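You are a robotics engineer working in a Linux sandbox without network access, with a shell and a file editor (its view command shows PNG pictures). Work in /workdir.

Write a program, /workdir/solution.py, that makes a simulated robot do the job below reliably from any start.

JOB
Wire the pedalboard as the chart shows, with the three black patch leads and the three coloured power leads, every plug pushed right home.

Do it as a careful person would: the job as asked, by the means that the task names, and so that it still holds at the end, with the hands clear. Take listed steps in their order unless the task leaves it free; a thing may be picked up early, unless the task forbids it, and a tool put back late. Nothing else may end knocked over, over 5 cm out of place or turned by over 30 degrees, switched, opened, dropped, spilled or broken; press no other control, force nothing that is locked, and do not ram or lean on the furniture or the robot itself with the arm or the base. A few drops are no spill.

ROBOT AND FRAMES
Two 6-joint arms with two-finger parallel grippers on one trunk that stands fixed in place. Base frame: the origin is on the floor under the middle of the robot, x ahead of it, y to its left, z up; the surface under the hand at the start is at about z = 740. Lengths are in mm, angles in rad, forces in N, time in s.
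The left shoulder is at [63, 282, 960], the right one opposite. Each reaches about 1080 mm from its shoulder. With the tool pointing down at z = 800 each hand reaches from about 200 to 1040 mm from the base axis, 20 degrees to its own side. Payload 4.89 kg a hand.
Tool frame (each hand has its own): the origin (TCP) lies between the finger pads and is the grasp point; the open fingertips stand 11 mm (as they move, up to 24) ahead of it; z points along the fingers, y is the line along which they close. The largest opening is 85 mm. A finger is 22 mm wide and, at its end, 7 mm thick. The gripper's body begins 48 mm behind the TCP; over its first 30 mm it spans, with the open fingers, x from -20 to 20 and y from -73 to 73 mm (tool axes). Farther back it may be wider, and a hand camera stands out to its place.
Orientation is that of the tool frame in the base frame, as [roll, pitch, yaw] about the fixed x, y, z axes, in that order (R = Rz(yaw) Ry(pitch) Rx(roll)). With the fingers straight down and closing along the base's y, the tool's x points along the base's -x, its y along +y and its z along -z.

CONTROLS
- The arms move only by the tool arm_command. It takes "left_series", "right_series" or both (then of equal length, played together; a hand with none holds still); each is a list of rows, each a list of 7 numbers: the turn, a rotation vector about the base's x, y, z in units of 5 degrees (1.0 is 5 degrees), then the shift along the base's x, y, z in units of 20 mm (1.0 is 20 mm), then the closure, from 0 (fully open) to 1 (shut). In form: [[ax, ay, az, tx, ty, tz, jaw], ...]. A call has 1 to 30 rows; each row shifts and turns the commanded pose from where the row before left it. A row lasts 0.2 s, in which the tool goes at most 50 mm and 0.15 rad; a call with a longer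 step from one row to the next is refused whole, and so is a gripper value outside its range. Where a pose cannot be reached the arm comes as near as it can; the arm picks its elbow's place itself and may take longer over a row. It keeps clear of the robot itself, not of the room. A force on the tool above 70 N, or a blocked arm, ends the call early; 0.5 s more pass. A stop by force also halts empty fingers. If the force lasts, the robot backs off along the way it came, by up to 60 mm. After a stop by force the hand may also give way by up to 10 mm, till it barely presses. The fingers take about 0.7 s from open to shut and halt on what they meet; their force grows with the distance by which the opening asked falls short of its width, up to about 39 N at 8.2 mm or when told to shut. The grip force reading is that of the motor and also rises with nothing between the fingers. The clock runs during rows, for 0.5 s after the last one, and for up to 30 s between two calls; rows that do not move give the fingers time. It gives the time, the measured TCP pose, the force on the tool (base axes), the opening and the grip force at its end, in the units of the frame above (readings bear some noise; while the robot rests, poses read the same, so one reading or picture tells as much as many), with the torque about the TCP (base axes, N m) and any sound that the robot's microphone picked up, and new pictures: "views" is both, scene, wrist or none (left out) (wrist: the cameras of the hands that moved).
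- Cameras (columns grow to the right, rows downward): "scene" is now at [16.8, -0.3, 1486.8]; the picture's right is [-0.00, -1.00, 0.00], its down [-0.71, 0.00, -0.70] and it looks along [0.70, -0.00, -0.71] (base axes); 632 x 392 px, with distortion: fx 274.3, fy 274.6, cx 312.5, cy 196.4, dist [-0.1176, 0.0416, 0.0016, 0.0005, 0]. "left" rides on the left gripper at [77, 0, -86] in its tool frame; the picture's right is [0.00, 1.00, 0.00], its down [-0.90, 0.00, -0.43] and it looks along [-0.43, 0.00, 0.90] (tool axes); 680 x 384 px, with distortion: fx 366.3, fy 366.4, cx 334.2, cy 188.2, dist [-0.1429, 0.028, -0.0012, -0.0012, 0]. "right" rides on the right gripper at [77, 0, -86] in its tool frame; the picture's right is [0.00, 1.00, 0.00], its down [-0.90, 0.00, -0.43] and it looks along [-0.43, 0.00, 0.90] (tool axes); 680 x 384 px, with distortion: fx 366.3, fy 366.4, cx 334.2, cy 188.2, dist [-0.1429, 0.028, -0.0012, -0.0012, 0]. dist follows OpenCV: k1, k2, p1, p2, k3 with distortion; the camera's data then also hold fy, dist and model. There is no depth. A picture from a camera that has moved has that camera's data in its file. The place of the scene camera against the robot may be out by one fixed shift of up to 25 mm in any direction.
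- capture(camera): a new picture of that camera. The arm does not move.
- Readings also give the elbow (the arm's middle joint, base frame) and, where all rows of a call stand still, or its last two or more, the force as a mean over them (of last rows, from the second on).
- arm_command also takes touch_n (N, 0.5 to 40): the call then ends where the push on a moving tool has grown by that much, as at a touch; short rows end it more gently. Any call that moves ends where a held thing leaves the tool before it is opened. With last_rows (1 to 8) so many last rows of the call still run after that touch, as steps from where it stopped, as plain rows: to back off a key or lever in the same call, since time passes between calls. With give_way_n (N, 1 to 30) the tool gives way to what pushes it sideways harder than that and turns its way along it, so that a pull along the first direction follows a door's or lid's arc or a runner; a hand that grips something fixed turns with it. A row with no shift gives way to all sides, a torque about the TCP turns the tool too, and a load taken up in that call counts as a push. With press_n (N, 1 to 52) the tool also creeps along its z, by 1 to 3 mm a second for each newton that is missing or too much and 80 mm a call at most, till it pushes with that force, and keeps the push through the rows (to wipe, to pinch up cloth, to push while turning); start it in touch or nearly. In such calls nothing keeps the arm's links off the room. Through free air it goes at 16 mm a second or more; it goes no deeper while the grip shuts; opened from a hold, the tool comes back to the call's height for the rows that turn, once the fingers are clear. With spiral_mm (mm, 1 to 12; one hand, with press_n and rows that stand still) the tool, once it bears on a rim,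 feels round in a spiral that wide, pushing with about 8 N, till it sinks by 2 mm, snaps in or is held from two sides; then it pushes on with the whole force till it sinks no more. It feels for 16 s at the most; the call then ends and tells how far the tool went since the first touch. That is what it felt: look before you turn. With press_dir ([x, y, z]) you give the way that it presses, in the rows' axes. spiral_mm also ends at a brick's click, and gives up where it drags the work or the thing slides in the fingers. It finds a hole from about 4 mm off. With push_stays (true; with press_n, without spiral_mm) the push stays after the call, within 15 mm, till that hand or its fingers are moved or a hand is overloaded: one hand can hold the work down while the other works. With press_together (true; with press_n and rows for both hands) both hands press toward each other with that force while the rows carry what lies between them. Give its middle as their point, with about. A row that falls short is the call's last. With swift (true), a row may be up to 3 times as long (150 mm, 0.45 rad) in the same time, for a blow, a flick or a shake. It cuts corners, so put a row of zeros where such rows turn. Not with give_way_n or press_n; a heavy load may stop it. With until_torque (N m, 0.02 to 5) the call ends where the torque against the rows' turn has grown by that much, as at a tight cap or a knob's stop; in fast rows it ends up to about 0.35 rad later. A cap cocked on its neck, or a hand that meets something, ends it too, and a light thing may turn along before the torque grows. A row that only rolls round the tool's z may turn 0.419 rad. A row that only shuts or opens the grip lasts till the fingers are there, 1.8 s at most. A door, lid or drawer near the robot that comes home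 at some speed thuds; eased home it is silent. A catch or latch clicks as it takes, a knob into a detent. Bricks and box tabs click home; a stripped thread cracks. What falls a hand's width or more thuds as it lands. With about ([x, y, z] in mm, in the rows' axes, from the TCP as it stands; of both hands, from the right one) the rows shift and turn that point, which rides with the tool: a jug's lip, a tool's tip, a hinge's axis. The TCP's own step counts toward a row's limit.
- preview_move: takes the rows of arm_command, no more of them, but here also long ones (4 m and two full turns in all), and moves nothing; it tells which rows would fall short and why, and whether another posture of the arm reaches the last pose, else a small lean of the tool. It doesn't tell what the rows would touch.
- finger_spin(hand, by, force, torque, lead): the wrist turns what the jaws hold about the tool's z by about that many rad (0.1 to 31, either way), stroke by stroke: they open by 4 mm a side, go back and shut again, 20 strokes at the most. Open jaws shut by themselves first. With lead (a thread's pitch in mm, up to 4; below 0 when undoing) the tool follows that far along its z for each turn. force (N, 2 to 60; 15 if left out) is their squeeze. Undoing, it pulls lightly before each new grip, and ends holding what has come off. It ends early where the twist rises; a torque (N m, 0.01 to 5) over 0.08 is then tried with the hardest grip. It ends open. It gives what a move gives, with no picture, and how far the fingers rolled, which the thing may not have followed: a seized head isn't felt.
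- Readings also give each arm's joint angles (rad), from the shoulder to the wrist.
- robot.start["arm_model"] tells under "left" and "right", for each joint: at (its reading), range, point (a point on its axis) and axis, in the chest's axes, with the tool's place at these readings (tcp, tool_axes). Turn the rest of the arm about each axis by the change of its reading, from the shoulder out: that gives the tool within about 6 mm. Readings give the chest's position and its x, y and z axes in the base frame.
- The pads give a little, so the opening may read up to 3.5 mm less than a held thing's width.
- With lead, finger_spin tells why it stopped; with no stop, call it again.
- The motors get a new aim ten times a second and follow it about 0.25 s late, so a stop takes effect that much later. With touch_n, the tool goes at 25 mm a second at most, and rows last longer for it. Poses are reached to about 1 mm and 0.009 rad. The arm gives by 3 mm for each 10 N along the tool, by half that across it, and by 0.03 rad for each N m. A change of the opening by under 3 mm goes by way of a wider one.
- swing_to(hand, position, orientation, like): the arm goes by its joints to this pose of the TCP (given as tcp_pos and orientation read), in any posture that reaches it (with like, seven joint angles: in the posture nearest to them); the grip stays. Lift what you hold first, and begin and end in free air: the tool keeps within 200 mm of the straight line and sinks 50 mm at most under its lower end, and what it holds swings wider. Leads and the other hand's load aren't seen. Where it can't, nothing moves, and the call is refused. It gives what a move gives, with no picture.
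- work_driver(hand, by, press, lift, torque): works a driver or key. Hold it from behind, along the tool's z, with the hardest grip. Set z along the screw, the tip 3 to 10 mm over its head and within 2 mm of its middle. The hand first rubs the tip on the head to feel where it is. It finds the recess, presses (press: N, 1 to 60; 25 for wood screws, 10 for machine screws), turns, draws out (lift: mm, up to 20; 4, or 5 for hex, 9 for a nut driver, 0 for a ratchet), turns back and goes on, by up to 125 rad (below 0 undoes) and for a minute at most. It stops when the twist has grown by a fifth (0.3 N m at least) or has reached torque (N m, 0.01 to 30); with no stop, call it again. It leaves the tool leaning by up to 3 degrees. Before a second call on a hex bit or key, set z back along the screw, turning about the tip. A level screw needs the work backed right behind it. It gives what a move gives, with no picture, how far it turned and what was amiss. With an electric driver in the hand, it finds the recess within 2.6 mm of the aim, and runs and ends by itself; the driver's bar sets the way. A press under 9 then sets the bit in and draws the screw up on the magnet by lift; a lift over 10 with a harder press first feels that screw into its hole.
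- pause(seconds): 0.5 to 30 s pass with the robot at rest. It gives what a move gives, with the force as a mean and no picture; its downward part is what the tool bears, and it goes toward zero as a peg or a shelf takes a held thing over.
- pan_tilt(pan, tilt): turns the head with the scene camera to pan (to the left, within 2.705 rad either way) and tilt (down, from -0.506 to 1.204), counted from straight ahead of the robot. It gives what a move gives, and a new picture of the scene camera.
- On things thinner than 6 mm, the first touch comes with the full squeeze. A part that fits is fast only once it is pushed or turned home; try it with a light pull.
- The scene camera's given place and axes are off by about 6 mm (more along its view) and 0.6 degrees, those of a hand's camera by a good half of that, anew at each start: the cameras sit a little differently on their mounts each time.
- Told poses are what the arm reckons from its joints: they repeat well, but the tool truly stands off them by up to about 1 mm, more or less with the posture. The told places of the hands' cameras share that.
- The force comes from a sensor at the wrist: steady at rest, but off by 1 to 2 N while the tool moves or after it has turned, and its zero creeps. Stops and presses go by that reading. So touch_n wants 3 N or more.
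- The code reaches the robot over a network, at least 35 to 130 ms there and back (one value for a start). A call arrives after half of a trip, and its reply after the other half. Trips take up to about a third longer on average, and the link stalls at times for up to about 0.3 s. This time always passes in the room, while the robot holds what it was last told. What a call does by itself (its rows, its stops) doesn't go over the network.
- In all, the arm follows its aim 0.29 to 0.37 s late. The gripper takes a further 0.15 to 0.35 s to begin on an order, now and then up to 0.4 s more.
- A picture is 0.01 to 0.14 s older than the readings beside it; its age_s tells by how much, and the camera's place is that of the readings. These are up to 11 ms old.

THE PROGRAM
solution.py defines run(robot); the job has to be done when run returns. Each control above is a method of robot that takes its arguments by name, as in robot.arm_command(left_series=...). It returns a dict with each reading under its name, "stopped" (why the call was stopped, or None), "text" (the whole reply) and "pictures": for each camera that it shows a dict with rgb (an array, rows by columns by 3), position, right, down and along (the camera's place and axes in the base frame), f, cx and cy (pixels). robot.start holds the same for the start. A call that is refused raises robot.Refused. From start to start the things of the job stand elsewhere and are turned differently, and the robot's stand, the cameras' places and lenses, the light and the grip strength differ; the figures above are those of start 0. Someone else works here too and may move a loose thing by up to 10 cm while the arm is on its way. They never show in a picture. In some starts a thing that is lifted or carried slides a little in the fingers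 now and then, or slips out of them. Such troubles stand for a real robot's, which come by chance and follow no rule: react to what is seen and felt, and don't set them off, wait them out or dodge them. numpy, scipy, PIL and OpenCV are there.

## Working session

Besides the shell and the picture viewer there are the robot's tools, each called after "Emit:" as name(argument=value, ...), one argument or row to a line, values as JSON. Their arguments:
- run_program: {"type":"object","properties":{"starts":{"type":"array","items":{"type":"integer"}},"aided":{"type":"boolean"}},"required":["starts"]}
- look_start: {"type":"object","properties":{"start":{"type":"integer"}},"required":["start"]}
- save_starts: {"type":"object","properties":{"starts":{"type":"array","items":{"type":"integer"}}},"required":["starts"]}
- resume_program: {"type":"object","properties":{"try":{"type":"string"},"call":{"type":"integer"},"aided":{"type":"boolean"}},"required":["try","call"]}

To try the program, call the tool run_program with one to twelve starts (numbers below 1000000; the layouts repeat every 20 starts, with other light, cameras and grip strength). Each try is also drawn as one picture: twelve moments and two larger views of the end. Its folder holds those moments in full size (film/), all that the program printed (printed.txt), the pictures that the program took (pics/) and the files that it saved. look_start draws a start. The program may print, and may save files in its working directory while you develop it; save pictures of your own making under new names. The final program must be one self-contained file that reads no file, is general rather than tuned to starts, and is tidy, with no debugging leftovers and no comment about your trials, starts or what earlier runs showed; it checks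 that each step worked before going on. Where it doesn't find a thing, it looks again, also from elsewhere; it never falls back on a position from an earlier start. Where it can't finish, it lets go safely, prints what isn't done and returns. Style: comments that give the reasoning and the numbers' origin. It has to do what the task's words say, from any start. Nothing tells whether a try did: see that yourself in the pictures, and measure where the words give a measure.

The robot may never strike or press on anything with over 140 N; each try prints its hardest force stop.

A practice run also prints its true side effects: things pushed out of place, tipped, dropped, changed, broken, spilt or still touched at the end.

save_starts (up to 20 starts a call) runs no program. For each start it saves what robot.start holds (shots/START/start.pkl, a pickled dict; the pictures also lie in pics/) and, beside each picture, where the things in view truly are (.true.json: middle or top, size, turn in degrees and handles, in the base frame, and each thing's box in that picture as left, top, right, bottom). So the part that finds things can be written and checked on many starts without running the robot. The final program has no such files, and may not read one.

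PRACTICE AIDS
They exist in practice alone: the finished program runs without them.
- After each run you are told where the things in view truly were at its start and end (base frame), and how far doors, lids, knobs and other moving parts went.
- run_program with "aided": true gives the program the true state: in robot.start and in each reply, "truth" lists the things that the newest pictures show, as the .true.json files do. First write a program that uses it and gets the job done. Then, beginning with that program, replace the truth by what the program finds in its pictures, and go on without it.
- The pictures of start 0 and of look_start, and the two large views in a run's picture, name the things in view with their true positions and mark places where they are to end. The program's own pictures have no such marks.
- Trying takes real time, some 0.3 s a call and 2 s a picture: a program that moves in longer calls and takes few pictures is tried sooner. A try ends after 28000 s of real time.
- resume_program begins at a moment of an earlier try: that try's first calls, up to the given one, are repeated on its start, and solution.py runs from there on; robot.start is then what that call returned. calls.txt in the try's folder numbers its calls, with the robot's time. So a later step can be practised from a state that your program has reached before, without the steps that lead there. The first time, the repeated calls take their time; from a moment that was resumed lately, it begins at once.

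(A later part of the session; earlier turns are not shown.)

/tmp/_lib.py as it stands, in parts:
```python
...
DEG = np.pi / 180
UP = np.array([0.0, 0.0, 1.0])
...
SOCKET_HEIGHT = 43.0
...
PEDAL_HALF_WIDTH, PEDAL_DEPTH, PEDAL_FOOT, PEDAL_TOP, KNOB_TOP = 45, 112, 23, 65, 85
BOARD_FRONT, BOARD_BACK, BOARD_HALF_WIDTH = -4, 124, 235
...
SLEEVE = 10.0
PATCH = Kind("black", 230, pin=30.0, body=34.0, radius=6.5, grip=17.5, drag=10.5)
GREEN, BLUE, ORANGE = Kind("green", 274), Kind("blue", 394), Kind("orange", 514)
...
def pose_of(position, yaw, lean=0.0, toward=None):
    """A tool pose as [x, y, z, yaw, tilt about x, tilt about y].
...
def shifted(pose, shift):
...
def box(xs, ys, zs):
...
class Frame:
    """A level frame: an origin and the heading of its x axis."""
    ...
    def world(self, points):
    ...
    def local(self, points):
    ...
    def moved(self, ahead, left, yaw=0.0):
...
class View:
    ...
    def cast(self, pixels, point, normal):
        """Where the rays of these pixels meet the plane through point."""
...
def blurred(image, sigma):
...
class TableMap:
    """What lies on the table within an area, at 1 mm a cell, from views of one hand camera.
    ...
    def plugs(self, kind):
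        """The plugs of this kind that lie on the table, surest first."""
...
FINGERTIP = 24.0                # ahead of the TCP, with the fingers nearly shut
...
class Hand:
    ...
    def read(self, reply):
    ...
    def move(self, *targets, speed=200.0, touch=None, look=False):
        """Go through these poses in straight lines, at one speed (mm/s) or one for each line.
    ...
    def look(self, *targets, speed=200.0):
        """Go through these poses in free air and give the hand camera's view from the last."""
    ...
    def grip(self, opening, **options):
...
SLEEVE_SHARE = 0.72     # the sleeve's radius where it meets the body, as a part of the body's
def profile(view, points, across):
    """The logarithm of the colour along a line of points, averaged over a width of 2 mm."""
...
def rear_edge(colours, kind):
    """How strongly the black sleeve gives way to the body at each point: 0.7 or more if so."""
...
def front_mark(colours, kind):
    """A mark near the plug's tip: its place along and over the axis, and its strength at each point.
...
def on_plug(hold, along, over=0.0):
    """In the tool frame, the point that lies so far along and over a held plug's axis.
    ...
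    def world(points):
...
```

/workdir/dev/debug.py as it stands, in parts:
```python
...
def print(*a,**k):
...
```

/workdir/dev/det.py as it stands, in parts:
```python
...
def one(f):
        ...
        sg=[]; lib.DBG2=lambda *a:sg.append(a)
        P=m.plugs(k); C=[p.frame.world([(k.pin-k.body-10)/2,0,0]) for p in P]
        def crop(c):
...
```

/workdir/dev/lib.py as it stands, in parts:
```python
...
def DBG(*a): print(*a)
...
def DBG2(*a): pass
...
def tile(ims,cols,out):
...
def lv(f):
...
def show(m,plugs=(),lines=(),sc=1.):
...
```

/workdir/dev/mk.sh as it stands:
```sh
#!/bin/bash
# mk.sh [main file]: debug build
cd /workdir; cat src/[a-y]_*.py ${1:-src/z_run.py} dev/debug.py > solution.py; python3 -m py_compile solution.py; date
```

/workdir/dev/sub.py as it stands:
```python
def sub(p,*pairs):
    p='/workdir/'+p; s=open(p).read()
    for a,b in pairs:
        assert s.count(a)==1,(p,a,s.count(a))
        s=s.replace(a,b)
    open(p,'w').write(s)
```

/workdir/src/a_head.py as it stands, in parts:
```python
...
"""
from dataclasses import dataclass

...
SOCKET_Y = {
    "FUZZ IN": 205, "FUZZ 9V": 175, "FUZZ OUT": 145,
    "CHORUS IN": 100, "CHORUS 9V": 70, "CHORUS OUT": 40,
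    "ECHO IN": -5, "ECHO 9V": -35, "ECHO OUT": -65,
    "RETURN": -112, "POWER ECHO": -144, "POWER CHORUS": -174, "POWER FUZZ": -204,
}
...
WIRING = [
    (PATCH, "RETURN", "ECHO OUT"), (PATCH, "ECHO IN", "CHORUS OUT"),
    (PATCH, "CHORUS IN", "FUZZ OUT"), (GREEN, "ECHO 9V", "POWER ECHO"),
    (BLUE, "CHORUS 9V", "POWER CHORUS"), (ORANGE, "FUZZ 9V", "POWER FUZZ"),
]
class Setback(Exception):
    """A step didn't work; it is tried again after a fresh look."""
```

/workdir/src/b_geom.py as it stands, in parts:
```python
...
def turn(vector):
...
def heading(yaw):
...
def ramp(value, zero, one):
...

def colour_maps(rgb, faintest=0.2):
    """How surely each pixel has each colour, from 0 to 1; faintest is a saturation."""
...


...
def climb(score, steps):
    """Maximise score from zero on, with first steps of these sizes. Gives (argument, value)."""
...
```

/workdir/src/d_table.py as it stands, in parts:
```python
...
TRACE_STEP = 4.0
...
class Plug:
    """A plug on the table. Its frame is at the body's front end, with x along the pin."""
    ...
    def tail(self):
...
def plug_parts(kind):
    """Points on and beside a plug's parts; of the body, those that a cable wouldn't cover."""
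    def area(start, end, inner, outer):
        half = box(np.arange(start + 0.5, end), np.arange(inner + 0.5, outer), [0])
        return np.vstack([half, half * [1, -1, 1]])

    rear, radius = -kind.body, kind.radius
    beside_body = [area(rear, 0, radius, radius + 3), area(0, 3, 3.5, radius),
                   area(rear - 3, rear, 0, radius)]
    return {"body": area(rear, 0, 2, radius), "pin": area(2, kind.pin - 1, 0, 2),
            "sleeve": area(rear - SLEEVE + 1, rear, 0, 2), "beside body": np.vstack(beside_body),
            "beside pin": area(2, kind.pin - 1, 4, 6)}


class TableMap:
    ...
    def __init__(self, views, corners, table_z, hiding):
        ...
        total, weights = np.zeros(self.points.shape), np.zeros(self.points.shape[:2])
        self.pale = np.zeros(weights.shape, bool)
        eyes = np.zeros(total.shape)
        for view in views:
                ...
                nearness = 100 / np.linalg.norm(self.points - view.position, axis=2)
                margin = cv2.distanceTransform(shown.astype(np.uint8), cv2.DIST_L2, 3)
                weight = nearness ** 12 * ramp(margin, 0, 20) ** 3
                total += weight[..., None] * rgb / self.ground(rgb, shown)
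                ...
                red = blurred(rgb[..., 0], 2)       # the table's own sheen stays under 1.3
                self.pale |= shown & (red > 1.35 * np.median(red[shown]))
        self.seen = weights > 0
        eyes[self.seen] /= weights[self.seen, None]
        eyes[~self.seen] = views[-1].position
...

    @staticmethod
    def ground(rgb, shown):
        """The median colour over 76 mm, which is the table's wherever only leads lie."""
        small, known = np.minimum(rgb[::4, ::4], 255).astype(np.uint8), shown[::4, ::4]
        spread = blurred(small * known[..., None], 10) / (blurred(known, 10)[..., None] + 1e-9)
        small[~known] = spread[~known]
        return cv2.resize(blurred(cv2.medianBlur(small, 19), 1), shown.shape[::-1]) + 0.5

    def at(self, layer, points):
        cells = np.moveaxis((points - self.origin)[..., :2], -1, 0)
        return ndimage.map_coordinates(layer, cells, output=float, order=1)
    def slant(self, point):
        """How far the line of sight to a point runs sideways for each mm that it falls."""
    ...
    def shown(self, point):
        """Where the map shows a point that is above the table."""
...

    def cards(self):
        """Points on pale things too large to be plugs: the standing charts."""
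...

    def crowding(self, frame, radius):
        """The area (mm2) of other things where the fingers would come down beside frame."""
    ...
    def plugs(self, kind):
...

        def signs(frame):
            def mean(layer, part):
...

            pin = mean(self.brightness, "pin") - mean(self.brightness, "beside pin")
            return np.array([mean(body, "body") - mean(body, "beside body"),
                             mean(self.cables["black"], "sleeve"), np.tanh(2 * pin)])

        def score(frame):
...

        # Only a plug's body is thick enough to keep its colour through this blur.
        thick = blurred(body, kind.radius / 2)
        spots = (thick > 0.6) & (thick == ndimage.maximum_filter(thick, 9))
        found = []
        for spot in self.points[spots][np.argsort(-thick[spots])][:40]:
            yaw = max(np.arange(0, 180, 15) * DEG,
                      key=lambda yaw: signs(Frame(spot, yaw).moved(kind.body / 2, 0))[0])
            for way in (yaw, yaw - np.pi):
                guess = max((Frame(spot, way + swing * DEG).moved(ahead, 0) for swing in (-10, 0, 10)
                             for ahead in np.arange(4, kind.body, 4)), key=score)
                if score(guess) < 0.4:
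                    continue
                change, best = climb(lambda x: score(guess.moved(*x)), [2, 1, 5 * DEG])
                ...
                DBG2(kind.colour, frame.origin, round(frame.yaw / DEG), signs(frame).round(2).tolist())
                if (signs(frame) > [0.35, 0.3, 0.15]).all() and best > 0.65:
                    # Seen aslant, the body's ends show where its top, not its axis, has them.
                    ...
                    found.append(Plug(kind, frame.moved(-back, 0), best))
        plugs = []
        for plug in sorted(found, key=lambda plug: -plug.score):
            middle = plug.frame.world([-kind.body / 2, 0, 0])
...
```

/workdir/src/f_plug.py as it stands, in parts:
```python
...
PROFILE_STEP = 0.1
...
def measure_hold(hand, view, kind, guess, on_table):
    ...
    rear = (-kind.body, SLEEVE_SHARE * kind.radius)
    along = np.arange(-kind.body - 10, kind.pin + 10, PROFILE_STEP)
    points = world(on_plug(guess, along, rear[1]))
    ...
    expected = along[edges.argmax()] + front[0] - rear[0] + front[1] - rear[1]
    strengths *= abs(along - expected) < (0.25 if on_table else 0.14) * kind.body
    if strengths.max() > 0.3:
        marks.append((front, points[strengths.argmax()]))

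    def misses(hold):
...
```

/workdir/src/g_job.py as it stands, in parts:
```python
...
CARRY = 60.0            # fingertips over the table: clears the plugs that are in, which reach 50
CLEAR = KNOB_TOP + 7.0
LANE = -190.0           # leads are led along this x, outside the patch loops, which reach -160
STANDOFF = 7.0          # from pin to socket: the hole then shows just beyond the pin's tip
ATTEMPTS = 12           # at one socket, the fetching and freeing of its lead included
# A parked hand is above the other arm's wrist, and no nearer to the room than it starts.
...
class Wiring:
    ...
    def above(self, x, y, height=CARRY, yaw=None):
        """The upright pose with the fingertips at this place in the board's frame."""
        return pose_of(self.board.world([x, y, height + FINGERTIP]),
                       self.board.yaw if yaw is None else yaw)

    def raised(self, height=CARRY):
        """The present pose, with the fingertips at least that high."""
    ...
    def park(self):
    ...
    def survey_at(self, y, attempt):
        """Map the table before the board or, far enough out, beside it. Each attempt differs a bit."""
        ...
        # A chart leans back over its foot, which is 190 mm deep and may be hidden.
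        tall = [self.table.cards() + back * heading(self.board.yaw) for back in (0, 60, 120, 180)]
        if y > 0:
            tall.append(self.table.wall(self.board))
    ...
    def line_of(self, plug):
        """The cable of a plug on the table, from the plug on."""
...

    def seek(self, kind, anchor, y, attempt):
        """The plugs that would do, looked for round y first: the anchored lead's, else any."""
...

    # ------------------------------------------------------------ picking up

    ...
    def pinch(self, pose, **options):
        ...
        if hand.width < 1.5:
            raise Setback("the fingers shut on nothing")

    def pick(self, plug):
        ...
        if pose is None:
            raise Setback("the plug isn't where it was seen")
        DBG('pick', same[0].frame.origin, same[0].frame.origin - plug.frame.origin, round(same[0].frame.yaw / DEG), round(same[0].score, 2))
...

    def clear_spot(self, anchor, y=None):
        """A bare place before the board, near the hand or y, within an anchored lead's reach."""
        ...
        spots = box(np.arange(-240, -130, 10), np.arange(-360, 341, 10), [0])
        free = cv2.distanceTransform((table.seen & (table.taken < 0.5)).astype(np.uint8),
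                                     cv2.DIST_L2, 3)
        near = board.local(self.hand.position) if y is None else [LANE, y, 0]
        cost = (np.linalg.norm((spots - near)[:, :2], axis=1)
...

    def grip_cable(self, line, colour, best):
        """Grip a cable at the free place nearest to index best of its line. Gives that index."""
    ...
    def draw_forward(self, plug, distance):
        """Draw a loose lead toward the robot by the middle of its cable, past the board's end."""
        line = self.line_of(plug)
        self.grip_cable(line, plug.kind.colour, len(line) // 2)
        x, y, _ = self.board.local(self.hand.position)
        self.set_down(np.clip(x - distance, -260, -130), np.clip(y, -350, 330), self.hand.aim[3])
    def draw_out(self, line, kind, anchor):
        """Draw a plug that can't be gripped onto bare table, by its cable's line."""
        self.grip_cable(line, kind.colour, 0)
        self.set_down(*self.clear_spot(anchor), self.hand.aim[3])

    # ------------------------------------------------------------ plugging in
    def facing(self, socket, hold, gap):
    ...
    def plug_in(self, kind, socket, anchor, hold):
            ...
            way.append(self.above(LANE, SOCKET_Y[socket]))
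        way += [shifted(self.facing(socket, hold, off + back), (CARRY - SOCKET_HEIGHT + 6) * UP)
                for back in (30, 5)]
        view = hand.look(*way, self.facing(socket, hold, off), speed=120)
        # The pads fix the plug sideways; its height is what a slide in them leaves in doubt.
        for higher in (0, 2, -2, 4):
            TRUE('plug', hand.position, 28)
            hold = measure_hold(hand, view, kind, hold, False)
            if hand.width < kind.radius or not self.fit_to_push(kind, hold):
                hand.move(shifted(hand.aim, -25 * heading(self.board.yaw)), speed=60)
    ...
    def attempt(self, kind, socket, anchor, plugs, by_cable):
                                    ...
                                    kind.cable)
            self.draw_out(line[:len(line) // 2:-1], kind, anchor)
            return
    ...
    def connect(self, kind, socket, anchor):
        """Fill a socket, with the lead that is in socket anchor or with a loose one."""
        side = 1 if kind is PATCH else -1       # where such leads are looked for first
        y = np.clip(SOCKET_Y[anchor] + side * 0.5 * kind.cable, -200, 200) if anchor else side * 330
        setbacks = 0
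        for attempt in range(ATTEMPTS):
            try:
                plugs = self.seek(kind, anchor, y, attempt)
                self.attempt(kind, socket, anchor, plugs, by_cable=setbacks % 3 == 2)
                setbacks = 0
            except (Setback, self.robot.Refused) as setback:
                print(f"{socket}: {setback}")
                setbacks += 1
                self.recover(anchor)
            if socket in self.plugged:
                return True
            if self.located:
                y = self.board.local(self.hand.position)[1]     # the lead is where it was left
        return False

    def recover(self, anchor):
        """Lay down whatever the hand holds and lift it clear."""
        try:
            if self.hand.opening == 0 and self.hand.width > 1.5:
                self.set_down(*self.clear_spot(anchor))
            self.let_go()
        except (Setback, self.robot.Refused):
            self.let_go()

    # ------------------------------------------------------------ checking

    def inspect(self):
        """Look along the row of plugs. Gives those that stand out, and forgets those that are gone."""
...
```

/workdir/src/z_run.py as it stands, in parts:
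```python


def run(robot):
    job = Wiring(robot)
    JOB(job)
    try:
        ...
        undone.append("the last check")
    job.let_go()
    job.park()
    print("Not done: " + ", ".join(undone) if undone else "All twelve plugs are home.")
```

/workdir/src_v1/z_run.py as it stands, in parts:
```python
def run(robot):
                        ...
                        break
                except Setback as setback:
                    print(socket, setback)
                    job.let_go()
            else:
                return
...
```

View /workdir/v/a.png

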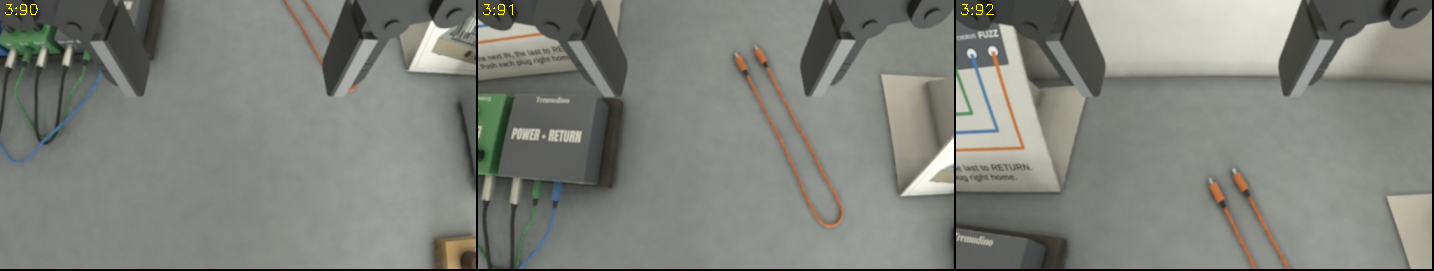

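```bash
cd /workdir/dev && cat > t12.py <<'E'
from lib import *
import lib
lib.DBG=lambda *a:None
for run in sorted(glob.glob('/workdir/runs/013_*')):
    L=open(run+'/log.txt').read().split('===== ECHO 9V')[0].split('\n'); last=None; table=False
    for l in L:
        if '# pinch' in l: table=True
        if '# view' in l: last=int(l.split()[2])
        if '# edge' in l:
            v=lv(f'{run}/view{last:03d}.pkl'); d=v.d; kind=PATCH
            guess=np.array([17.5,17.5,0]); along=np.arange(-44,60,.1)
            pts=on_plug(guess,along,SLEEVE_SHARE*6.5)@d['axes'].T+d['position']
            c=profile(v,pts,d['axes'][:,1]); e=rear_edge(c,kind)*(along<-24)
            front,s=front_mark(c,kind); exp=along[e.argmax()]+front[0]+34+front[1]-SLEEVE_SHARE*6.5
            pk=(s>.15)&(s==ndimage.maximum_filter1d(s,21))&(abs(along-exp)<22)
            print(('\n'+run[-2:]+f':{last} T' if table else '| S'),*[f'{a:.0f}:{b:.2f}' for a,b in zip(along[pk]-exp,s[pk])],end=' '); table=False
print()
vs=[lv(f'/workdir/runs/013_start3/view{k:03d}.pkl') for k in (90,91,92)]; B=vs[0].board
hid=[box([BOARD_FRONT, BOARD_BACK], [-BOARD_HALF_WIDTH, BOARD_HALF_WIDTH],[0, PEDAL_FOOT]),box([0, PEDAL_DEPTH + 4], [-224, 224], [PEDAL_FOOT, PEDAL_TOP + 2])]
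t=B.world([[x,-380,0] for x in (-190,10,210)])
m=TableMap(vs,np.vstack([t-[220,400,0],t+[220,400,0]]),B.origin[2],[B.world(h) for h in hid])
thick=blurred(m.cables['orange'],2.5); sp=(thick>.6)&(thick==ndimage.maximum_filter(thick,9)); print(sp.sum(),np.sort(thick[sp])[::-1][:60].round(2))
lib.DBG2=lambda *a:print(*a) if abs(B.local(a[1])[1]+370)<60 else None
print(m.plugs(ORANGE))
E
python3 t12.py
```

```text
t0:12 T -1:0.89 | S -0:0.79 
t0:18 T -3:0.84 | S -2:0.78 
t0:25 T -1:0.90 | S -1:0.85 
t0:31 T -1:0.81 | S -0:0.72 
t0:38 T -0:0.89 | S -0:0.77 
t0:44 T -1:0.90 | S -1:0.82 
13:12 T -1:0.99 | S -1:0.81 
13:18 T -2:0.77 | S -1:0.89 
13:25 T -1:0.93 | S -1:0.98 
13:35 T -3:0.85 | S -2:0.95 
13:42 T -1:1.03 | S 0:0.94 
13:48 T -1:0.83 | S -0:0.94 
16:12 T -1:0.75 | S -2:0.55 8:0.23 
16:18 T -0:0.86 | S -0:0.83 
16:25 T -1:0.56 | S -1:0.66 8:0.20 
16:31 T -1:1.13 | S -0:0.71 8:0.24 
16:38 T -3:0.80 | S -3:0.72 
16:47 T -0:1.12 | S -1:0.71 9:0.20 
t3:12 T -0:0.36 | S -0:0.56 
t3:18 T -1:0.65 | S -0:0.54 
t3:25 T -1:0.62 | S -1:0.62 
t3:31 T -1:0.66 | S -0:0.59 
t3:38 T -1:0.63 | S -1:0.55 
t3:44 T -1:0.66 | S -1:0.59 
t7:12 T -1:0.83 | S -1:0.74 
t7:20 T -1:0.86 | S -1:0.82 
t7:27 T -2:0.83 | S -2:0.69 
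t7:36 T -4:0.79 | S -4:0.66 
t7:46 T -0:0.79 7:0.56 | S -0:0.73 
t7:52 T -1:0.90 | S -1:0.83 
t8:12 T -1:0.78 | S 1:0.87 
t8:30 T -2:0.73 | S 
t8:51 T 11:0.85 | S 11:0.86 
t8:63 T 14:0.91 | S 15:0.92 
t8:72 T 0:0.66 | S -0:0.69 
t8:79 T -0:0.81 | S 3:0.77 
t8:87 T -8:0.69 | S -8:0.54 
t8:94 T -0:0.86 | S -1:0.79 
t8:100 T -6:0.70 | S -7:0.63 
108 [1. 1. 1. 1. 1. 1. 1. 1. 1. 1. 1. 1. 1. 1. 1. 1. 1. 1. 1. 1. 1. 1. 1. 1. 1. 1. 1. 1. 1. 1. 1. 1. 1. 1. 1. 1. 1. 1. 1. 1. 1. 1. 1. 1. 1. 1. 1. 1. 1. 1. 1. 1. 1.
 1. 1. 1. 1. 1. 1. 1.]
[]
```

```bash
cd /workdir/dev && cp -r ../src ../src_v2 && cat > e1.py <<'E'
from sub import sub
sub('src/d_table.py',
('''    def area(start, end, inner, outer):
        half = box(np.arange(start + 0.5, end), np.arange(inner + 0.5, outer), [0])
        return np.vstack([half, half * [1, -1, 1]])

    rear, radius = -kind.body, kind.radius
    beside_body = [area(rear, 0, radius, radius + 3), area(0, 3, 3.5, radius),
                   area(rear - 3, rear, 0, radius)]
    return {"body": area(rear, 0, 2, radius), "pin": area(2, kind.pin - 1, 0, 2),
            "sleeve": area(rear - SLEEVE + 1, rear, 0, 2), "beside body": np.vstack(beside_body),
            "beside pin": area(2, kind.pin - 1, 4, 6)}
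''','''    def area(start, end, inner, outer, sides=(1, -1)):
        return box(np.arange(start + 0.5, end), np.kron(sides, np.arange(inner + 0.5, outer)), [0])

    rear, radius = -kind.body, kind.radius
    return {"body": area(rear, 0, 2, radius), "sleeve": area(rear - SLEEVE + 1, rear, 0, 2),
            "left": area(rear, 0, radius, radius + 3, [1]),
            "right": area(rear, 0, radius, radius + 3, [-1]),
            "ends": np.vstack([area(0, 3, 3.5, radius), area(rear - 3, rear, 0, radius)]),
            "pin": area(2, kind.pin - 1, 0, 2), "beside pin": area(2, kind.pin - 1, 4, 6)}
'''),
('''            pin = mean(self.brightness, "pin") - mean(self.brightness, "beside pin")
            return np.array([mean(body, "body") - mean(body, "beside body"),
                             mean(self.cables["black"], "sleeve"), np.tanh(2 * pin)])
''','''            # The barer side counts for more, since another plug may lie against this one.
            around = [*sorted([mean(body, "left"), mean(body, "right")]), mean(body, "ends")]
            pin = mean(self.brightness, "pin") - mean(self.brightness, "beside pin")
            return np.array([mean(body, "body") - np.dot(around, [0.6, 0.18, 0.22]),
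                             mean(self.cables["black"], "sleeve"), np.tanh(2 * pin)])
'''),
('''        # Only a plug's body is thick enough to keep its colour through this blur.
        thick = blurred(body, kind.radius / 2)
        spots = (thick > 0.6) & (thick == ndimage.maximum_filter(thick, 9))
''','''        # A cable fades in the narrow blur, and a broad patch of colour stays in the wide one.
        thick = blurred(body, kind.radius / 2) - 0.6 * blurred(body, 3 * kind.radius)
        spots = (thick > 0.45) & (thick == ndimage.maximum_filter(thick, 9))
'''),
('''            yaw = max(np.arange(0, 180, 15) * DEG,
                      key=lambda yaw: signs(Frame(spot, yaw).moved(kind.body / 2, 0))[0])
            for way in (yaw, yaw - np.pi):
                guess = max((Frame(spot, way + swing * DEG).moved(ahead, 0) for swing in (-10, 0, 10)
                             for ahead in np.arange(4, kind.body, 4)), key=score)
                if score(guess) < 0.4:
''','''            # The spot is on a body's axis, or else between two bodies.
            axis = max((Frame(spot, yaw).moved(0, aside) for yaw in np.arange(0, 180, 15) * DEG
                        for aside in (0, -kind.radius, kind.radius)),
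                       key=lambda frame: signs(frame.moved(kind.body / 2, 0))[0])
            for way in (0, 180):
                guess = max((axis.moved(0, 0, (way + swing) * DEG).moved(ahead, 0)
                             for swing in (-10, 0, 10) for ahead in np.arange(4, kind.body, 4)),
                            key=score)
                if score(guess) < 0.45:
'''),
('(signs(frame) > [0.35, 0.3, 0.15]).all() and best > 0.65','(signs(frame) > [0.4, 0.4, 0.35]).all() and best > 0.72'),
)
sub('src/f_plug.py',
('kind.pin + 10, PROFILE_STEP','kind.pin + 22, PROFILE_STEP'),
('''    strengths *= abs(along - expected) < (0.25 if on_table else 0.14) * kind.body
    if strengths.max() > 0.3:
        marks.append((front, points[strengths.argmax()]))
''','''    # The ring is unmistakable and shows a tilt; the body's end is less so, among the sockets.
    strengths *= abs(along - expected) < (18 if kind is PATCH else 6 if on_table else 3.4)
    if strengths.max() > 0.25:
        marks.append((front, points[strengths.argmax()]))
    elif kind is PATCH:
        return None
'''),
)
E
python3 e1.py && time python3 det.py '013_*' 2
```

```text
patch 82 score [0.81 0.88 0.95 1.09] signs [[0.54, 0.61, 0.83], [0.66, 0.79, 0.91], [0.71, 0.73, 0.89]]
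green 54 score [0.97 1.   1.02 1.07] signs [[0.7, 0.73, 0.8], [0.67, 0.88, 0.97], [0.68, 0.7, 0.87]]
blue 54 score [0.84 0.96 0.98 1.03] signs [[0.65, 0.71, 0.78], [0.43, 0.83, 0.94], [0.57, 0.63, 0.83]]
orange 11 score [0.93 0.94 0.95 0.99] signs [[0.72, 0.72, 0.75], [0.81, 0.82, 0.89], [0.63, 0.64, 0.73]]
31
real	2m19.880s
user	4m11.878s
sys	0m4.088s
```

View /workdir/v/b.png

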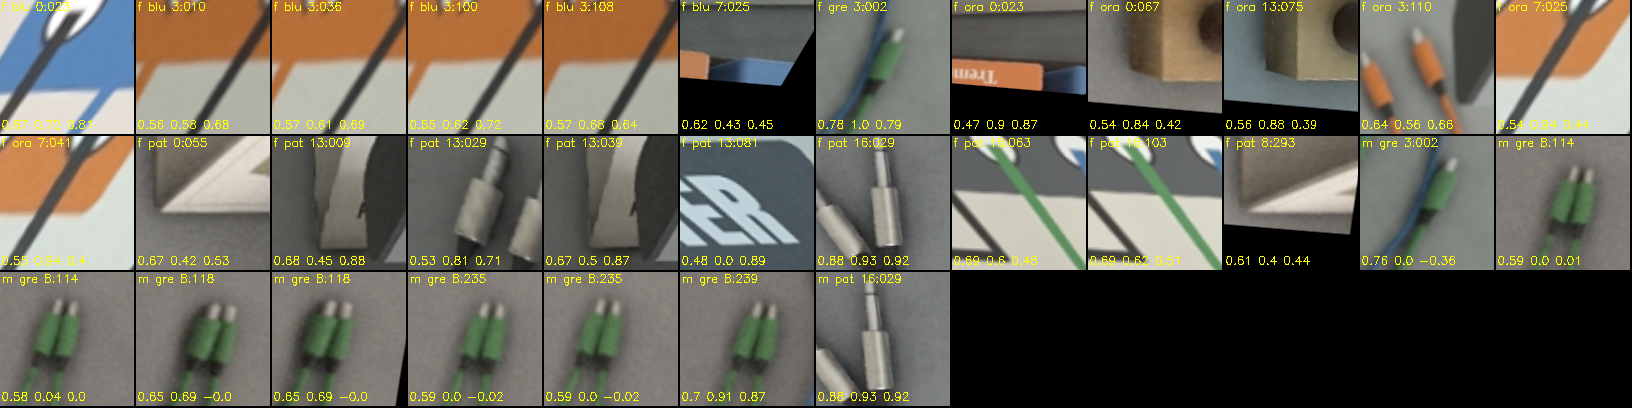

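```bash
cd /workdir/dev && cat > e2.py <<'E'
from sub import sub
s=open('/workdir/src/d_table.py').read()
a=s.index('        def signs(frame):'); b=s.index('        plugs = []\n        for plug in sorted')
sub('src/d_table.py',(s[a:b],'''        def signs(places):
            """How plainly body, sleeve and pin show at each of these places (x, y, yaw)."""
            x, y, yaw = np.transpose(places)[..., None]

            def mean(layer, part):
                points = x + 1j * y + np.exp(1j * yaw) * (parts[part] @ [1, 1j, 0])
                return self.at(layer, np.stack([points.real, points.imag], -1)).mean(-1)

            # The barer side counts for more, since another plug may lie against this one.
            barer, other = np.sort([mean(body, "left"), mean(body, "right")], axis=0)
            around = 0.6 * barer + 0.18 * other + 0.22 * mean(body, "ends")
            pin = mean(self.brightness, "pin") - mean(self.brightness, "beside pin")
            return np.stack([mean(body, "body") - around, mean(self.cables["black"], "sleeve"),
                             np.tanh(2 * pin)], -1)

        def score(places):
            return signs(places) @ [1.0, 0.15, 0.15]

        # A cable fades in the narrow blur, and a broad patch of colour stays in the wide one.
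        thick = blurred(body, kind.radius / 2) - 0.6 * blurred(body, 3 * kind.radius)
        spots = (thick > 0.45) & (thick == ndimage.maximum_filter(thick, 9)) & ~self.card
        # Such a spot is on a body's axis, or else between two bodies.
        ways = np.array([[*turn(yaw * UP)[:2, :2] @ [ahead, aside], yaw] for ahead, aside, yaw in box(
            np.arange(4, kind.body, 4), [0, -kind.radius, kind.radius], np.arange(-180, 180, 10) * DEG)])
        found = []
        for spot in self.points[spots][np.argsort(-thick[spots])][:40]:
            guesses = ways + spot * [1, 1, 0]
            scores = score(guesses)
            if scores.max() < 0.55:
                continue
            guess = guesses[scores.argmax()]
            change, best = climb(lambda change: score(guess + change), [1.5, 1.5, 5 * DEG])
            x, y, yaw = place = guess + change
            DBG2(kind.colour, np.array([x, y, spot[2]]), round(yaw / DEG), signs(place).round(2).tolist())
            if (signs(place) > 0.4).all() and best > 0.75:      # a plain plug scores about 1
                # Seen aslant, the body's ends show where its top, not its axis, has them.
                back = 0.8 * kind.radius * self.slant(spot) @ heading(yaw)
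                found.append(Plug(kind, Frame(np.array([x, y, spot[2]]), yaw).moved(-back, 0), best))
'''),
('''        cells = np.moveaxis((points - self.origin)[..., :2], -1, 0)''','''        cells = np.moveaxis(points[..., :2] - self.origin[:2], -1, 0)'''),
('''        self.pale = np.zeros(weights.shape, bool)
        eyes = np.zeros(total.shape)''','''        pale, eyes = np.zeros(weights.shape, bool), np.zeros(total.shape)'''),
('self.pale |= shown','pale |= shown'),
('''        self.seen = weights > 0
''','''        self.seen, self.card = weights > 0, self.cards(pale)
'''),
(s[s.index('    def cards(self):'):s.index('    def crowding')],''),
('''    def at(self, layer''','''    @staticmethod
    def cards(pale):
        """The cells of pale things too large to be plugs, with what is printed on them."""
        labels, _ = ndimage.label(ndimage.binary_opening(pale, iterations=2))
        large = (np.bincount(labels.ravel()) > 2000)[labels] & (labels > 0)
        return depth_in(depth_in(~large) < 50) > 45

    def at(self, layer'''),
('''                margin = cv2.distanceTransform(shown.astype(np.uint8), cv2.DIST_L2, 3)
                weight = nearness ** 12 * ramp(margin, 0, 20) ** 3''','''                weight = nearness ** 12 * ramp(depth_in(shown), 0, 20) ** 3'''),
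)
sub('src/b_geom.py',('def colour_maps','''def depth_in(mask):
    """How far each cell is from the nearest one outside the mask."""
    return cv2.distanceTransform(mask.astype(np.uint8), cv2.DIST_L2, 5)


def colour_maps'''))
sub('src/g_job.py',('''        tall = [self.table.cards() + back * heading(self.board.yaw) for back in (0, 60, 120, 180)]
''','''        cards = self.table.points[::6, ::6][self.table.card[::6, ::6]]
        tall = [cards + back * heading(self.board.yaw) for back in (0, 60, 120, 180)]
'''),
('''        free = cv2.distanceTransform((table.seen & (table.taken < 0.5)).astype(np.uint8),
                                     cv2.DIST_L2, 3)
''','''        free = depth_in(table.seen & (table.taken < 0.5))
'''))
sub('dev/det.py',('P=m.plugs(k);','P=[p for p in m.plugs(k) if not(B.local(p.frame.origin)[0]>10 and abs(B.local(p.frame.origin)[1])<225)];'))
E
python3 e2.py && time python3 det.py '013_*' 2
```

```text
patch 82 score [0.81 0.88 0.95 1.09] signs [[0.54, 0.61, 0.83], [0.66, 0.79, 0.91], [0.71, 0.73, 0.89]]
green 55 score [0.96 0.98 1.02 1.07] signs [[0.7, 0.72, 0.8], [0.67, 0.88, 0.97], [0.68, 0.7, 0.87]]
blue 54 score [0.84 0.96 0.98 1.03] signs [[0.63, 0.71, 0.78], [0.52, 0.84, 0.94], [0.57, 0.63, 0.83]]
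orange 11 score [0.93 0.94 0.95 0.99] signs [[0.72, 0.72, 0.76], [0.79, 0.8, 0.88], [0.63, 0.64, 0.73]]
14
real	2m0.820s
user	3m30.782s
sys	0m7.816s
```

View /workdir/v/b.png

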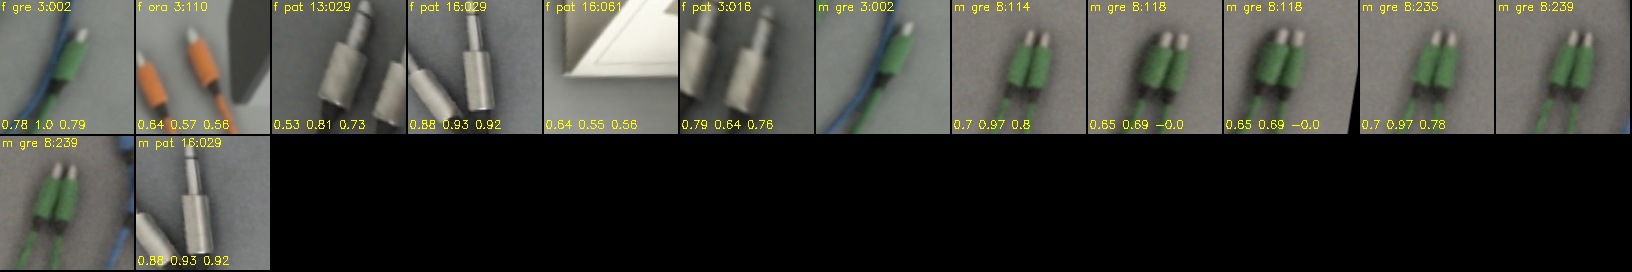

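```bash
cd /workdir/dev && cat > e3.py <<'E'
from sub import sub
s=open('/workdir/src/d_table.py').read()
sub('src/d_table.py',(s[s.index("        # Such a spot is on"):s.index("            scores = score(guesses)")],
'''        spots = self.points[spots][np.argsort(-thick[spots])][:40] * [1, 1, 0]
        # Such a spot is on a body's axis, or else between two bodies.
        ways = [np.array([turn(yaw * UP) @ [ahead, aside, yaw] for ahead in range(4, 32, 4)
                          for yaw in np.arange(-180, 180, 10) * DEG])
                for aside in (0, -kind.radius, kind.radius)]
        found = []
        for guesses in (spot + way for spot in spots for way in ways):
'''),
(s[s.index("            x, y, yaw = place = guess"):s.index("        plugs = []\n        for plug in sorted")],
'''            place = guess + change
            frame = Frame(np.r_[place[:2], self.origin[2]], place[2])
            DBG2(kind.colour, frame.origin, round(frame.yaw / DEG), signs(place).round(2).tolist())
            if (signs(place) > 0.4).all() and best > 0.75:      # a plain plug scores about 1
                # Seen aslant, the body's ends show where its top, not its axis, has them.
                back = 0.8 * kind.radius * self.slant(frame.origin) @ heading(frame.yaw)
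                found.append(Plug(kind, frame.moved(-back, 0), best))
'''),
('''        return depth_in(depth_in(~large) < 50) > 45''','''        return depth_in(depth_in(~large) < 50) > 38'''))

sub('src/a_head.py',('''tried again after a fresh look."""
''','''tried again after a fresh look."""


class Fumble(Setback):
    """A grip failed; the lead is then taken hold of elsewhere."""
'''))
s=open('/workdir/src/g_job.py').read()
sub('src/g_job.py',
('''STANDOFF = 7.0 ''','''NEAREST = 320.0         # in the base's x: any nearer, the arm meets the robot's body
STANDOFF = 7.0 '''),
('''        return pose_of(self.board.world([x, y, height + FINGERTIP]),
                       self.board.yaw if yaw is None else yaw)
''','''        x, y, z = self.board.world([x, y, height + FINGERTIP])
        return pose_of([max(x, NEAREST), y, z], self.board.yaw if yaw is None else yaw)
'''),
(s[s.index('    def seek('):s.index('    # ------------------------------------------------------------ picking up')],
'''    def mates(self, plugs, anchor):
        """Of these black plugs, which look alike, the anchored lead's; none while that's in doubt."""
        outlet, near = self.outlet(anchor), []
        for plug in plugs:
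            # Where its cable ends: at the outlet, or at another loose plug?
            ends = [outlet] + [other.tail() for other in plugs if other is not plug]
            misses = np.linalg.norm(self.line_of(plug)[-8:, None] - ends, axis=2).min(0)
            DBG('mate', self.board.local(plug.tail())[:2], np.linalg.norm(plug.tail() - outlet).round(), misses)
            if (np.linalg.norm(plug.tail() - outlet) < PATCH.cable + 10
                    and (misses.argmin() == 0 or misses.min() > 25)):
                near.append((misses[0], plug))
        # A loop that stands up can't be followed, but then no other plug may be within reach.
        near.sort(key=lambda option: option[0])
        return [plug for miss, plug in near[:1] if miss < 30 or len(near) == 1]

    def seek(self, kind, anchor, places, attempt):
        """The plugs that would do, from the first of these places (y) that has any."""
        loose = sum(2 for lead, *_ in WIRING if lead is kind) - [*self.plugged.values()].count(kind)
        for index, place in enumerate(places):
            if any(abs(place - earlier) < 50 for earlier in places[:index]):
                continue
            self.survey_at(place, attempt)
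            plugs = [plug for plug in self.table.plugs(kind) if not self.behind(plug.frame.origin)]
            plugs = self.mates(plugs, anchor) if anchor and kind is PATCH else plugs[:loose]
            if plugs:
                return plugs
        return []

    def behind(self, point):
        """Whether a point of the map is behind the board's front, where pedals and chart show."""
        x, y, _ = self.board.local(point)
        return x > 15 and abs(y) < BOARD_HALF_WIDTH - 10

'''),
('raise Setback("the fingers shut on nothing")','raise Fumble("the fingers shut on nothing")'),
('''raise Setback("the plug isn't where it was seen")''','''raise Fumble("the plug isn't where it was seen")'''),
(s[s.index('    def clear_spot('):s.index('    def grip_cable(')],
'''    def clear_spot(self, anchor, y=None, beyond=0.0):
        """A bare place before the board, near the hand or y, within an anchored lead's reach.

        beyond is how much of that lead's cable lies beyond the fingers.
        """
        board, table = self.board, self.table
        spots = box(np.arange(-240, -90, 10), np.arange(-360, 341, 10), [0])
        free = depth_in(table.seen & (table.taken < 0.5))
        near = board.local(self.hand.position) if y is None else [LANE, y, 0]
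        cost = (np.linalg.norm((spots - near)[:, :2], axis=1) + 6 * np.maximum(0, spots[:, 0] + 140)
                + 4 * np.maximum(0, 55 - table.at(free, board.world(spots))))
        if anchor:
            kind = self.plugged[anchor]
            span = np.linalg.norm(spots - [-kind.body - SLEEVE, SOCKET_Y[anchor], 0], axis=1)
            # The bends at both ends use up some 50 mm, and a taut cable would drag the board.
            cost += 100 * np.maximum(0, span - 0.9 * (kind.cable - beyond) + 30)
        return spots[cost.argmin(), :2]

    def set_down(self, x, y, yaw=None):
        """Carry what is held to this place, or till its cable tugs, and lay it on the table."""
        hand = self.hand
        hand.move(self.raised(), speed=60)
        if hand.move(self.above(x, y, yaw=yaw), speed=25, touch=TUG):
            self.located = False
            self.let_go()
            raise Setback("the cable has caught on something")
        hand.move(self.above(x, y, 15, yaw), self.above(x, y, 1.5, yaw), speed=[25, 10], touch=4)
        hand.grip(hand.width + 25)      # so wide that a sleeve can't stay wedged between the pads
        self.let_go()

    def let_go(self):
        if self.hand.opening == 0:
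            self.hand.grip(max(self.hand.width + 5, 15))
        self.hand.move(self.raised(CLEAR), speed=100)

'''),
('''        """Draw a loose lead toward the robot by the middle of its cable, past the board's end."""
        line = self.line_of(plug)
        self.grip_cable(line, plug.kind.colour, len(line) // 2)
''','''        """Draw a loose lead toward the robot by its cable, past the board's end."""
        line = self.line_of(plug)
        # Gripped right in the middle, its plugs would end up against each other.
        self.grip_cable(line, plug.kind.colour, len(line) // 2 + 8)
'''),
('''        self.grip_cable(line, kind.colour, 0)
        self.set_down(*self.clear_spot(anchor), self.hand.aim[3])
''','''        beyond = TRACE_STEP * self.grip_cable(line[:len(line) // 2], kind.colour, 0)
        self.set_down(*self.clear_spot(anchor, beyond=beyond), self.hand.aim[3])
'''),
('self.draw_out(line[:len(line) // 2:-1], kind, anchor)','self.draw_out(line[::-1], kind, anchor)'),
(s[s.index('        side = 1 if kind is PATCH'):s.index('    # ------------------------------------------------------------ checking')],
'''        side = 1 if kind is PATCH else -1       # where such leads are looked for first
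        places = [330 * side, 0, -330 * side]
        if anchor:
            near = np.clip(SOCKET_Y[anchor] + side * kind.cable / 2, -200, 200)
            places = [near, SOCKET_Y[anchor], 330 * side]
        last, by_cable = [], False
        for attempt in range(ATTEMPTS):
            try:
                plugs = self.seek(kind, anchor, last + places, attempt)
                self.attempt(kind, socket, anchor, plugs, by_cable)
                by_cable = False
            except (Setback, self.robot.Refused) as setback:
                print(f"{socket}: {setback}")
                by_cable = isinstance(setback, Fumble) and not by_cable
                self.recover(anchor)
            if socket in self.plugged:
                return True
            if self.board and self.hand.position[2] < self.table_z + 2 * CLEAR:
                last = [self.board.local(self.hand.position)[1]]    # where the lead was left
        return False

    def recover(self, anchor):
        """Lay down the plug that the hand holds, if any, and lift the hand clear."""
        with suppress(Setback, self.robot.Refused):
            if self.hand.opening == 0 and self.hand.width > 7:
                self.set_down(*self.clear_spot(anchor))
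        with suppress(Setback, self.robot.Refused):
            self.let_go()

'''),
('''ATTEMPTS = 12 ''','''TUG = 7.0               # well over what dragging a lead takes, well under what moves the board
ATTEMPTS = 12 '''),
('''                except Setback as setback:
                    print(f"{socket}: {setback}")
                    self.let_go()
''','''                except (Setback, self.robot.Refused) as setback:
                    print(f"{socket}: {setback}")
                    self.let_go()
'''),
)
sub('src/a_head.py',('from dataclasses import','from contextlib import suppress\nfrom dataclasses import'))
sub('src/z_run.py',('''    job.let_go()
    job.park()
''','''    with suppress(Setback, robot.Refused):
        job.let_go()
        job.park()
'''))
E
python3 e3.py && time python3 det.py '013_start8' 1
```

```text
patch 43 score [0.79 0.82 0.95 1.07] signs [[0.52, 0.55, 0.8], [0.66, 0.75, 0.89], [0.73, 0.74, 0.87]]
green 56 score [0.89 0.92 0.97 1.04] signs [[0.64, 0.67, 0.77], [0.67, 0.78, 0.97], [0.66, 0.74, 0.86]]
blue 24 score [0.96 0.98 0.99 1.02] signs [[0.72, 0.74, 0.78], [0.8, 0.81, 0.92], [0.47, 0.55, 0.79]]Traceback (most recent call last):
  File "/workdir/dev/det.py", line 35, in <module>
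    print(key,len(ok),'score',np.percentile([r[3] for r in ok],[0,3,10,50]),'signs',np.percentile([r[4] for r in ok],[0,3,50],axis=0).T.round(2).tolist())
                              ~~~~~~~~~~~~~^^^^^^^^^^^^^^^^^^^^^^^^^^^^^^^^
    return _quantile_unchecked(
        a, q, axis, out, overwrite_input, method, keepdims, weights)
    return _ureduce(a,
                    func=_quantile_ureduce_func,
    ...<5 lines>...
                    overwrite_input=overwrite_input,
                    method=method)
    r = func(a, **kwargs)
    result = _quantile(arr,
                       quantiles=q,
    ...<2 lines>...
                       out=out,
                       weights=wgt)
    slices_having_nans = np.isnan(arr[-1, ...])
                                  ~~~^^^^^^^^^
IndexError: index -1 is out of bounds for axis 0 with size 0

real	1m7.617s
user	2m8.027s
sys	0m4.648s
```

View /workdir/v/b.png

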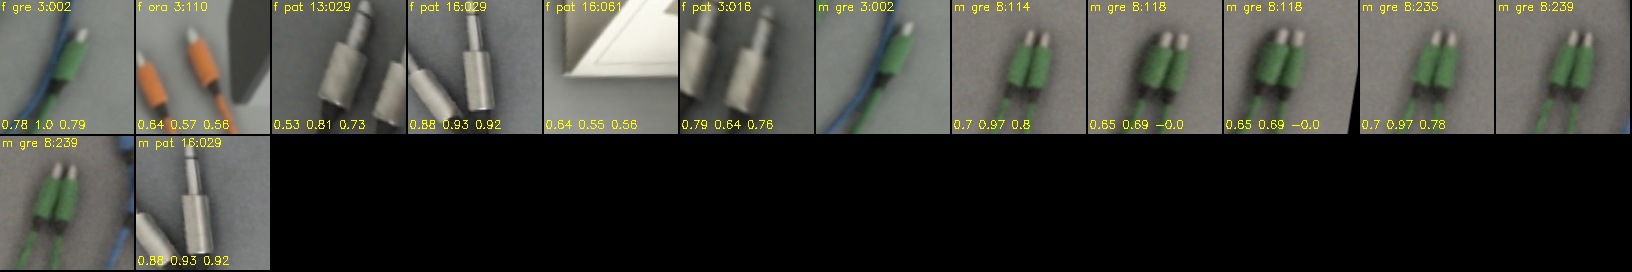

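```bash
cd /workdir/dev && cat > e4.py <<'E'
from sub import sub
s=open('/workdir/src/g_job.py').read()
sub('src/g_job.py',
(s[s.index('        hand = self.hand\n        hand.move(self.raised(), speed=60)'):s.index('        hand.grip(hand.width + 25)')],
'''        hand, start = self.hand, self.raised()
        hand.move(start, speed=60)
        if hand.move(self.above(x, y, yaw=yaw), speed=25, touch=TUG):
            self.located = False        # the tug may have moved the board
            hand.move((hand.aim + start) / 2, speed=60)
        height = hand.aim[2] - FINGERTIP - self.table_z
        hand.move(*(shifted(hand.aim, (rest - height) * UP) for rest in (15, 1.5)),
                  speed=[25, 10], touch=4)
'''),
('''        way += [shifted(self.facing(socket, hold, off + back), (CARRY - SOCKET_HEIGHT + 6) * UP)
                for back in (30, 5)]
        view = hand.look(*way, self.facing(socket, hold, off), speed=120)
''','''        way += [shifted(self.facing(socket, hold, off + back), (CARRY - SOCKET_HEIGHT + 6) * UP)
                for back in (30, 5)]
        hand.move(*way[:-1], speed=120)
        if hand.move(way[-1], self.facing(socket, hold, off), speed=25, touch=TUG):
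            self.located = False
            raise Setback("something holds the plug back from its socket")
        view = hand.look(hand.aim)
'''))
sub('dev/det.py',("    print(key,len(ok)","    if ok: print(key,len(ok)"))
E
python3 e4.py && cat > t13.py <<'E'
from lib import *
import time
for n in (114,115,118,119,235,236,239,240):
    v=lv(f'/workdir/runs/013_start8/view{n}.pkl'); c=v.cast([[340,150]],745*UP,UP)[0]
    m=TableMap([v],c+box([-220,220],[-380,380],[0]),740,[]); t=time.time()
    print(n,[(p.frame.origin[:2].round().tolist(),round(p.frame.yaw/DEG),round(float(p.score),2)) for p in m.plugs(GREEN)],round(time.time()-t,1))
E
python3 t13.py; cd ..; dev/mk.sh
```

```text
114 [([498.0, -267.0], -12, 0.97)] 0.4
115 [] 0.4
118 [([497.0, -268.0], -14, 0.94)] 0.6
119 [([498.0, -267.0], -12, 0.97)] 0.4
235 [([498.0, -267.0], -12, 0.96)] 0.4
236 [] 0.5
239 [] 0.3
240 [] 0.2
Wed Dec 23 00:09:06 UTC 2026
```

```bash
cd /workdir/dev && cat > t13.py <<'E'
from lib import *
import lib
lib.DBG2=print; ims=[]
for n in (114,118,239):
    v=lv(f'/workdir/runs/013_start8/view{n}.pkl'); c=np.array([490,-262,745.])
    m=TableMap([v],c+box([-60,60],[-60,60],[0]),740,[]); P=m.plugs(GREEN); print(n,len(P))
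    b=m.cables['green']; th=blurred(b,2.5)-.6*blurred(b,15); print(th.max())
    ims+=[show(m,P,sc=2),cv2.resize(np.dstack([b,th,m.cables['black']])[::-1,::-1].clip(0,1)*255,None,fx=2,fy=2)]
tile(ims,6,'/workdir/v/a.png')
E
python3 t13.py
```

```text
green [ 499.06 -267.56  745.  ] -12 [0.7, 0.97, 0.81]
green [ 499.04 -267.56  745.  ] -12 [0.7, 0.97, 0.81]
114 1
0.8258919
green [ 497.99 -268.43  745.  ] -14 [0.68, 0.97, 0.78]
green [ 500.17 -265.38  745.  ] -56 [0.41, 0.89, 0.64]
118 1
0.8196647
239 0
0.8297589
```

View /workdir/v/a.png

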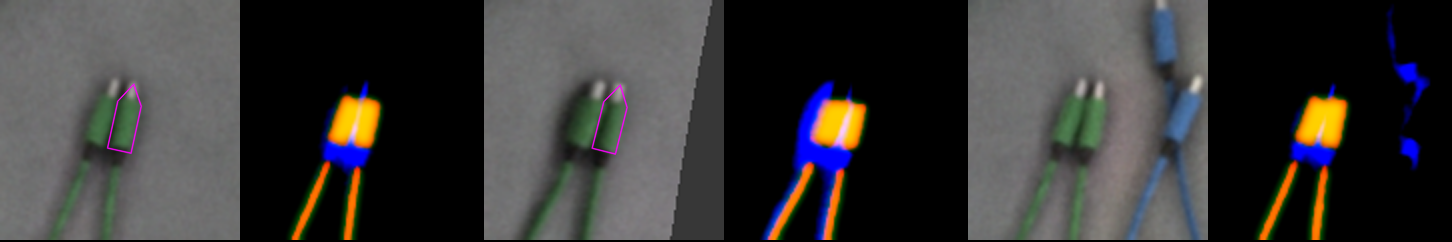

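```bash
cd /workdir/dev && python3 - <<'E'
from sub import sub
sub('src/d_table.py',('''        # Such a spot is on a body's axis, or else between two bodies.
        ways = [np.array([turn(yaw * UP) @ [ahead, aside, yaw] for ahead in range(4, 32, 4)
                          for yaw in np.arange(-180, 180, 10) * DEG])
                for aside in (0, -kind.radius, kind.radius)]
''','''        # Two bodies that touch make one spot, so a plug is looked for to either side of it.
        ways = [box(np.arange(4, kind.body, 4), side * kind.radius * np.arange(0, 2, 0.5),
                    np.arange(-180, 180, 10) * DEG) for side in (1, -1)]
        ways = [Rotation.from_rotvec(way * UP).apply(way) for way in ways]
'''))
E
python3 t13.py | grep -v "^green"; cd ..; dev/mk.sh
```

```text
114 2
0.8258919
118 1
0.8196647
239 2
0.8297589
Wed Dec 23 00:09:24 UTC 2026
```

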